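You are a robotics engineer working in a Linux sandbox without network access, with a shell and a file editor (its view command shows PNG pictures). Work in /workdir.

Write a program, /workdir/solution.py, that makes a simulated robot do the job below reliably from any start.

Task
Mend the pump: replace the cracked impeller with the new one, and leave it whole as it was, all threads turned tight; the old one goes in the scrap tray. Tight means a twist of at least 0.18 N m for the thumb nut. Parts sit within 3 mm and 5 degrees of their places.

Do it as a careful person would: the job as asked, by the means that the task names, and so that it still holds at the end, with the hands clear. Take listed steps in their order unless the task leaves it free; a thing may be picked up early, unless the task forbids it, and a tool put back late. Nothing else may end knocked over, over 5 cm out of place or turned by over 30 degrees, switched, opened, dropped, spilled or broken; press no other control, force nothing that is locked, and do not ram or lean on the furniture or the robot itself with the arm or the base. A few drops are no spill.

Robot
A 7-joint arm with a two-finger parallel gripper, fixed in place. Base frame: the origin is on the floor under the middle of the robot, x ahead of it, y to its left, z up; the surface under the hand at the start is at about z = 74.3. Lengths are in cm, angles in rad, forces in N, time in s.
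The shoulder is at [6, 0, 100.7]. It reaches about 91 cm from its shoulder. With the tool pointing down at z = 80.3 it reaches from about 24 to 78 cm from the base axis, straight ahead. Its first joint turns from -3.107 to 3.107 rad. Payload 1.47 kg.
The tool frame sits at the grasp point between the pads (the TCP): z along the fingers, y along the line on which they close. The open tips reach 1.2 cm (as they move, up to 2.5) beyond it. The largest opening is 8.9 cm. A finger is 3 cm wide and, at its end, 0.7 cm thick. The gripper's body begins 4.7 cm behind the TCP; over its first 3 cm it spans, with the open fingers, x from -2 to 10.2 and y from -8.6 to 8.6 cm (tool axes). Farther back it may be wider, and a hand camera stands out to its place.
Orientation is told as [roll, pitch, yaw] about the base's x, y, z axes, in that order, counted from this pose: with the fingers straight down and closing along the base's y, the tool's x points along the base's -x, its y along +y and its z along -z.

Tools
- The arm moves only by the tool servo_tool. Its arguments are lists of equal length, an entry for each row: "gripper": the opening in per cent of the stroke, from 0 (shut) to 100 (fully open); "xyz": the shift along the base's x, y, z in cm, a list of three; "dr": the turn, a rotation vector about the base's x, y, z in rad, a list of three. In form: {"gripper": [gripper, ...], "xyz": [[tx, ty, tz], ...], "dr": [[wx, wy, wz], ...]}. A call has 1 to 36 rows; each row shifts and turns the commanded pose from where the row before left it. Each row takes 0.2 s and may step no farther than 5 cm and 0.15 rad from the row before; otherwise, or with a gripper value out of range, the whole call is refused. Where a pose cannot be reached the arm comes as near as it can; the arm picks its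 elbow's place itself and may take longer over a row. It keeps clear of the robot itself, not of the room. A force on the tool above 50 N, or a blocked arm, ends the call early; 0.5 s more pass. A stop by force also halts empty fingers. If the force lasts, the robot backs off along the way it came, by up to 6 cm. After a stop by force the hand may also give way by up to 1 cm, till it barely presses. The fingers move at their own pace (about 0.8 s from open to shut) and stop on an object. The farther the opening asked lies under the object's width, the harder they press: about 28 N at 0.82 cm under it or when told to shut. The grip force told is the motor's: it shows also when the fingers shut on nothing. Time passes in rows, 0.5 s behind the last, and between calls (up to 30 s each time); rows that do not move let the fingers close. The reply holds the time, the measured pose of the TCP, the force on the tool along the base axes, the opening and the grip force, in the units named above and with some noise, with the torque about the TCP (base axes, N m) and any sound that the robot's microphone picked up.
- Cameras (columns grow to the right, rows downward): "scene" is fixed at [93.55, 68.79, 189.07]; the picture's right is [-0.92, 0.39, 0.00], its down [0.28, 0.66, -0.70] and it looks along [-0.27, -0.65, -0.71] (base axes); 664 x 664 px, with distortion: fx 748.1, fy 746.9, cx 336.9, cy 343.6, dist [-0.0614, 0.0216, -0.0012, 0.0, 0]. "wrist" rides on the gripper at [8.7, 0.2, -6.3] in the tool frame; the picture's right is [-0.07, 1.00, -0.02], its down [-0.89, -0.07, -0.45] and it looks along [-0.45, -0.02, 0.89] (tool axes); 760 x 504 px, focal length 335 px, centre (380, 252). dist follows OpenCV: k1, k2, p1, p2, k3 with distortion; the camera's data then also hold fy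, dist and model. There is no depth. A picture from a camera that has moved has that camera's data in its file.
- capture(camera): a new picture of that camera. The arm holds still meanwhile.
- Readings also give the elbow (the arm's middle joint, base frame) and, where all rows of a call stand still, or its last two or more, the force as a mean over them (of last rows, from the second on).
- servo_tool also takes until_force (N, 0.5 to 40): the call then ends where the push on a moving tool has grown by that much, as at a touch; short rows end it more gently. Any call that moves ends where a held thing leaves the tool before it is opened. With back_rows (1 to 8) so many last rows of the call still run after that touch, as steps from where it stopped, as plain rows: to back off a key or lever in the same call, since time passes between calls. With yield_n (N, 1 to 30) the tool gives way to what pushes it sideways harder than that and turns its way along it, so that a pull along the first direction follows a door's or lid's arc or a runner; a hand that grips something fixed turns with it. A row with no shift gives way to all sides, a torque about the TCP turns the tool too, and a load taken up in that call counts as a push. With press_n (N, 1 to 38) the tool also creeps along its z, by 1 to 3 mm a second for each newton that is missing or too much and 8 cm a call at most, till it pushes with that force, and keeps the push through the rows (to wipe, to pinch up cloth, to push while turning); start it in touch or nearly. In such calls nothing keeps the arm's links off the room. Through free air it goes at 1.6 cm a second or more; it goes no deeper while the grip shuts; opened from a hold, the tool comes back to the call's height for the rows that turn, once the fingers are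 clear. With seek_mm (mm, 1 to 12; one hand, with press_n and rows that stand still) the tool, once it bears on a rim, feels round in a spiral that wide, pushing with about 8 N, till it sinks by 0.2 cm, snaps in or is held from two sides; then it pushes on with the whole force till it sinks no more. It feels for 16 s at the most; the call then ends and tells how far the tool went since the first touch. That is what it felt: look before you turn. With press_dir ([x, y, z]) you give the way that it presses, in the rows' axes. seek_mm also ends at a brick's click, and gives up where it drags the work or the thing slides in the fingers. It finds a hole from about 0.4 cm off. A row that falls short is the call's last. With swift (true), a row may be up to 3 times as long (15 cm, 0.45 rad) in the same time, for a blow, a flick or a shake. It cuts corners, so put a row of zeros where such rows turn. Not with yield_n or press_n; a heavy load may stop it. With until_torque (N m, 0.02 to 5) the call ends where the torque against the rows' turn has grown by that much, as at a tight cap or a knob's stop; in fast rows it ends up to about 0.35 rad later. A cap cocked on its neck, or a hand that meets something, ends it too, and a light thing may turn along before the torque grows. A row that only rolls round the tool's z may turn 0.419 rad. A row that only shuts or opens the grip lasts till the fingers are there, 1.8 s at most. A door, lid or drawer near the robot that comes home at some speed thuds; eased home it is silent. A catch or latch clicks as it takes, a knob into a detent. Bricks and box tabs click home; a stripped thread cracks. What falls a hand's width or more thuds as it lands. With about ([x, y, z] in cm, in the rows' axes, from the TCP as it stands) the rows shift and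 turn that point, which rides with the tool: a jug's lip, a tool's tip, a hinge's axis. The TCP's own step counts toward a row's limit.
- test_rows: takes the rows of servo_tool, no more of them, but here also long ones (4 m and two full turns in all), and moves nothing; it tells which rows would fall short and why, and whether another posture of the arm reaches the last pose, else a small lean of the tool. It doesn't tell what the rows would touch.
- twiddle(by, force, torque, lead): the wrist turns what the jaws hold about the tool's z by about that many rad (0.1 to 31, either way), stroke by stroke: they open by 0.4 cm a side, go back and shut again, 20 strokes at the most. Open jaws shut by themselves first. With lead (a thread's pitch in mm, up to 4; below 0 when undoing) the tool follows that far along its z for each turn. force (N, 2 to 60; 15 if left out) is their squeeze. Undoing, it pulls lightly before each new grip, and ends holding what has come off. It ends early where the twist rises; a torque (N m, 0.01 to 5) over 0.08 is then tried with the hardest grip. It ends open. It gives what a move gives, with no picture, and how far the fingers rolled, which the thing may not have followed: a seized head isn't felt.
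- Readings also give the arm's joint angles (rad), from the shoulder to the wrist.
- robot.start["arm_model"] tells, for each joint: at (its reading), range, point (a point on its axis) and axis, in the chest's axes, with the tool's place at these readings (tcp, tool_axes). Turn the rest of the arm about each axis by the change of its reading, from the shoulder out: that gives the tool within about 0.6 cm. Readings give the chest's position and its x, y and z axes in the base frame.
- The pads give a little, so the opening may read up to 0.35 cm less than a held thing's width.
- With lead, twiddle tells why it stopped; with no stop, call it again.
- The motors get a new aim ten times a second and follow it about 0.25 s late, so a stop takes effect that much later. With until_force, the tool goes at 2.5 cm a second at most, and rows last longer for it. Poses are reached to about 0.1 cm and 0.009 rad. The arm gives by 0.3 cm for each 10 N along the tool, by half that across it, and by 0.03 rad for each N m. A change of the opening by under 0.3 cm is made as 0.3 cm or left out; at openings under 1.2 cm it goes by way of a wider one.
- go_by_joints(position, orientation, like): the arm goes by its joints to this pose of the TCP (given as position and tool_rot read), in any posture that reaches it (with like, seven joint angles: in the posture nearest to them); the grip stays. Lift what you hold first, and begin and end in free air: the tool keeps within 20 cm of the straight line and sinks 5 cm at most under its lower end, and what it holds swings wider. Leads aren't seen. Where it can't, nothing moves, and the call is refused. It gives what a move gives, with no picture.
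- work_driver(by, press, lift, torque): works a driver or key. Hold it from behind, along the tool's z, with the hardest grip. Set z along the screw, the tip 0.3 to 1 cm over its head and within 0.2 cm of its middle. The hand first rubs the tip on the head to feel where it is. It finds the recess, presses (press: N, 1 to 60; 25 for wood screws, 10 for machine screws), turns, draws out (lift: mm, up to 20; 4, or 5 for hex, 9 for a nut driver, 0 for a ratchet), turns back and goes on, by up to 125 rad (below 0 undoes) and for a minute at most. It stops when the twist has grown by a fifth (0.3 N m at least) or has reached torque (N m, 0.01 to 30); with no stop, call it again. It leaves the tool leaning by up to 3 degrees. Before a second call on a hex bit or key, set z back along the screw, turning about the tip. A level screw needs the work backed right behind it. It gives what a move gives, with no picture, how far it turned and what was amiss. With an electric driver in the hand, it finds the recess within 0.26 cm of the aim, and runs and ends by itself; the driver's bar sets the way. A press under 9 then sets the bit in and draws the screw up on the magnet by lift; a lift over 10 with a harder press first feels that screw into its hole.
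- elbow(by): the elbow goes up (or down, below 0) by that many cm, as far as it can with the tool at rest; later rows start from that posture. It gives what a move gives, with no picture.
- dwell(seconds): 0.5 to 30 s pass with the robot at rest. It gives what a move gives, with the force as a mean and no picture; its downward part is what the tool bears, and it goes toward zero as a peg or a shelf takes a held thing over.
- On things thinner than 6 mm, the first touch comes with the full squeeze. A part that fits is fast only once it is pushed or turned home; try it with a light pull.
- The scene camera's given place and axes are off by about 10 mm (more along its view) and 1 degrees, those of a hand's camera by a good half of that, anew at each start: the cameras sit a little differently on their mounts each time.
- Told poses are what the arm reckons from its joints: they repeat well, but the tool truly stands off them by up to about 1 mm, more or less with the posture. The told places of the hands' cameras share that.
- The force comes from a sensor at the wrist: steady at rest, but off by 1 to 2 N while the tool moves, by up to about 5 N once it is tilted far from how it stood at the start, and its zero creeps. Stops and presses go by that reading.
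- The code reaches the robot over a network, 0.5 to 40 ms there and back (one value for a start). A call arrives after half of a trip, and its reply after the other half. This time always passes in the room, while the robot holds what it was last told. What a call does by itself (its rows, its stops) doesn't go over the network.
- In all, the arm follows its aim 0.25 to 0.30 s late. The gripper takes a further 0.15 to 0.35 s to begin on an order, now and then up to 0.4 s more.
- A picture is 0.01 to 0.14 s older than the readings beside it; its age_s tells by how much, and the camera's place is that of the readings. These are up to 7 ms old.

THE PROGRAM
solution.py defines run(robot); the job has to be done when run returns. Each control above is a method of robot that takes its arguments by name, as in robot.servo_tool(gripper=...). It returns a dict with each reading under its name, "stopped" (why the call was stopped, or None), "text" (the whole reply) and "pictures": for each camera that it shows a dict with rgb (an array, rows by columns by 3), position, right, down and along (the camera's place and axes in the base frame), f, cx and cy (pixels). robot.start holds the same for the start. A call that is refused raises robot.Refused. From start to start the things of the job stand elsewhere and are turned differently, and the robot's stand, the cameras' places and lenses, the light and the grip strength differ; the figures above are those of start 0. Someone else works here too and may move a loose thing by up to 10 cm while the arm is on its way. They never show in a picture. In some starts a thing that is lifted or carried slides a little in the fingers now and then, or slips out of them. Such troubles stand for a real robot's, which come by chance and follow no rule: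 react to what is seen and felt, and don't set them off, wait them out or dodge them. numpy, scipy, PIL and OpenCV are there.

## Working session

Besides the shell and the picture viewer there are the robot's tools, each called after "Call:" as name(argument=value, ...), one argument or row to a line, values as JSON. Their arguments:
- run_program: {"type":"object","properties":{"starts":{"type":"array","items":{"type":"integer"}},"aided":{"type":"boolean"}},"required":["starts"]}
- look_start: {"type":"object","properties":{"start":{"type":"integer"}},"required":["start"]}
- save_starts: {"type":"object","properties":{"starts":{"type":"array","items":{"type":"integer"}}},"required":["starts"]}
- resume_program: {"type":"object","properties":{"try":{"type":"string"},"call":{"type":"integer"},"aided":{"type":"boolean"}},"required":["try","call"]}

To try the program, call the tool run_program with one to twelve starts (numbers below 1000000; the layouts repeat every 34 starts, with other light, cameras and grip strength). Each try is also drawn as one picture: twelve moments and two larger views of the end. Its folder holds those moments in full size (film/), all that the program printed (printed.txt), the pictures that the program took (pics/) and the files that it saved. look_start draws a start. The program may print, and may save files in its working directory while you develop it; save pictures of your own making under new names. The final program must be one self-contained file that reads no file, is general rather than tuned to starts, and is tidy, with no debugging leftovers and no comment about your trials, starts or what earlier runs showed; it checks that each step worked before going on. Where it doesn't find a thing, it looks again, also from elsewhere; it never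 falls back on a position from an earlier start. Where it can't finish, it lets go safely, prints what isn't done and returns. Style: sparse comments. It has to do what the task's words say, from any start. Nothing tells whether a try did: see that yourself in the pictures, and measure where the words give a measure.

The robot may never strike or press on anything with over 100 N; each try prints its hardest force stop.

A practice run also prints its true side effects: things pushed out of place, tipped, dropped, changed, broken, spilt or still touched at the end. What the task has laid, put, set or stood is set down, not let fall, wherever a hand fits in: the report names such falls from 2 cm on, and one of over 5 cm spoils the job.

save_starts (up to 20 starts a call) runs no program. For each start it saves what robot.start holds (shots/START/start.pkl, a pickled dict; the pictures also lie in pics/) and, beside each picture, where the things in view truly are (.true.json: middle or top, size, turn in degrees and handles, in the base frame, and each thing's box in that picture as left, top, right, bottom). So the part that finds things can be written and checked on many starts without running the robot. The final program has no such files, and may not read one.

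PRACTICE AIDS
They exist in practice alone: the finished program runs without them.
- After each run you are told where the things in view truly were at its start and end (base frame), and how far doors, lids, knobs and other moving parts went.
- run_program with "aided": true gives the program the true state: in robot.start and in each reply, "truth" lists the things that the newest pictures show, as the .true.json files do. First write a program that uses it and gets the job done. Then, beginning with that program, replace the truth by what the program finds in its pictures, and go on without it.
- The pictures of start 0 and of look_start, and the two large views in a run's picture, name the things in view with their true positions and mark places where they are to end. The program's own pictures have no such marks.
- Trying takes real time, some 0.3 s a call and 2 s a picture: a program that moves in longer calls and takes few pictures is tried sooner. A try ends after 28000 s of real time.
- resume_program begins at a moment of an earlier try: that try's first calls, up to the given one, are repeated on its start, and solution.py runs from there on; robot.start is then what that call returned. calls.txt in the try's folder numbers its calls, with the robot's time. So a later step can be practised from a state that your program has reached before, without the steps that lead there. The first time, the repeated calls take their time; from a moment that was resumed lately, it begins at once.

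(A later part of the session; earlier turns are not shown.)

Call:
run_program(
  starts=[0,25,13,4],
)

```text
start 0: the program ran to its end; ended at 169 s after 79 calls; force stops 0; side effects: none; picture: runs/013_start0/film.png
truly, at the start (base frame, cm): new impeller middle [24.9, -33.9, 75.6], turned 53.0 degrees; pump housing middle [58.3, -28.2, 89.0], turned -133.0 degrees; pump strainer middle [60.0, -29.8, 90.9], turned -133.0 degrees; thumb nut middle [64.7, -24.9, 90.9], turned -133.0 degrees; thumb nut middle [55.4, -34.6, 90.9], turned -133.0 degrees; sump scrap top [41.4, -40.6, 74.7], turned -129.0 degrees; scrap tray middle [41.4, -40.6, 75.5], turned -129.0 degrees
truly, at the end (base frame, cm): 
TROUBLE the thumb nut slipped from the fingers

start 25: the program ran to its end; ended at 418 s after 206 calls; force stops 0; side effects: sump impeller old is still touched; picture: runs/013_start25/film.png
truly, at the start (base frame, cm): new impeller middle [43.5, -49.8, 74.4], turned -6.0 degrees; pump housing middle [57.0, -31.9, 86.2], turned -128.0 degrees; pump strainer middle [58.6, -33.2, 87.9], turned -128.0 degrees; thumb nut middle [62.2, -28.5, 87.8], turned -128.0 degrees; thumb nut middle [55.0, -37.9, 87.8], turned -128.0 degrees; sump scrap top [54.9, -58.9, 73.6], turned -114.0 degrees
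truly, at the end (base frame, cm): new impeller middle [43.5, -49.8, 74.4], turned -6.0 degrees; pump housing middle [67.4, -17.9, 74.9], turned -83.0 degrees; pump strainer middle [49.7, -18.8, 74.5], turned -83.0 degrees; thumb nut middle [37.5, -37.5, 74.0], turned -153.0 degrees; thumb nut middle [39.3, -27.0, 74.0], turned 165.0 degrees; cracked impeller middle [43.2, -40.8, 106.5], turned 147.0 degrees; sump scrap top [54.9, -58.9, 73.6], turned -114.0 degrees; scrap tray middle [54.9, -58.9, 74.4], turned -114.0 degrees
TROUBLE the scrap tray is not to be seen

start 13: the program ran to its end; ended at 205 s after 91 calls; force stops 0; side effects: none; picture: runs/013_start13/film.png
truly, at the start (base frame, cm): new impeller middle [21.0, -47.9, 76.3], turned -78.0 degrees; pump housing middle [45.0, -38.8, 90.1], turned -138.0 degrees; pump strainer middle [46.7, -40.6, 92.1], turned -138.0 degrees; thumb nut middle [51.8, -36.0, 92.0], turned -138.0 degrees; thumb nut middle [41.5, -45.3, 92.0], turned -138.0 degrees; sump scrap top [36.1, -52.9, 76.1], turned 106.0 degrees; scrap tray middle [36.1, -52.9, 76.9], turned 106.0 degrees
truly, at the end (base frame, cm): new impeller middle [21.0, -47.9, 76.3], turned -78.0 degrees; pump housing middle [45.0, -38.8, 90.1], turned -138.0 degrees; pump strainer middle [46.7, -40.6, 92.1], turned -138.0 degrees; thumb nut middle [63.2, 4.3, 75.9], turned 140.0 degrees; thumb nut middle [41.5, -45.3, 92.0], turned -138.0 degrees; white two-by-four brick middle [72.7, 4.8, 76.1], turned -116.0 degrees; white round brick middle [66.9, 10.1, 76.1], turned 56.0 degrees; green round brick middle [78.8, 0.0, 76.1], turned -97.0 degrees; leaflet middle [81.9, -28.8, 87.4], turned -133.0 degrees
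TROUBLE the thumb nut slipped from the fingers

start 4: the program ran to its end; ended at 500 s after 256 calls; force stops 0; side effects: sump impeller is still touched; picture: runs/013_start4/film.png
truly, at the start (base frame, cm): new impeller middle [22.7, -49.1, 76.2], turned 107.0 degrees; pump housing middle [35.0, -55.7, 88.4], turned -148.0 degrees; pump strainer middle [36.2, -57.5, 90.1], turned -148.0 degrees; thumb nut middle [41.4, -54.4, 90.0], turned -148.0 degrees; thumb nut middle [31.0, -60.7, 90.0], turned -148.0 degrees; sump scrap top [24.4, -75.5, 75.4], turned -158.0 degrees
truly, at the end (base frame, cm): new impeller middle [36.4, -57.5, 91.1], turned -88.0 degrees; pump housing middle [53.2, -44.2, 76.8], turned 166.0 degrees; pump strainer middle [14.5, -60.3, 76.3], turned -149.0 degrees; thumb nut middle [40.3, -37.4, 75.8], turned 116.0 degrees; thumb nut middle [33.1, -37.2, 75.8], turned 127.0 degrees; cracked impeller middle [24.5, -75.0, 76.6], turned -179.0 degrees; sump scrap top [24.4, -75.5, 75.4], turned -158.0 degrees; scrap tray middle [24.4, -75.5, 76.2], turned -158.0 degrees; leaflet middle [67.7, -64.9, 87.7], turned -132.0 degrees
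insert new impeller 1.37
insert new impeller 1.33
insert new impeller 1.32
insert new impeller 1.42
insert new impeller 1.41
insert new impeller 1.46
insert new impeller 1.37
insert new impeller 1.38
insert new impeller 1.45
TROUBLE the new impeller does not go on
```

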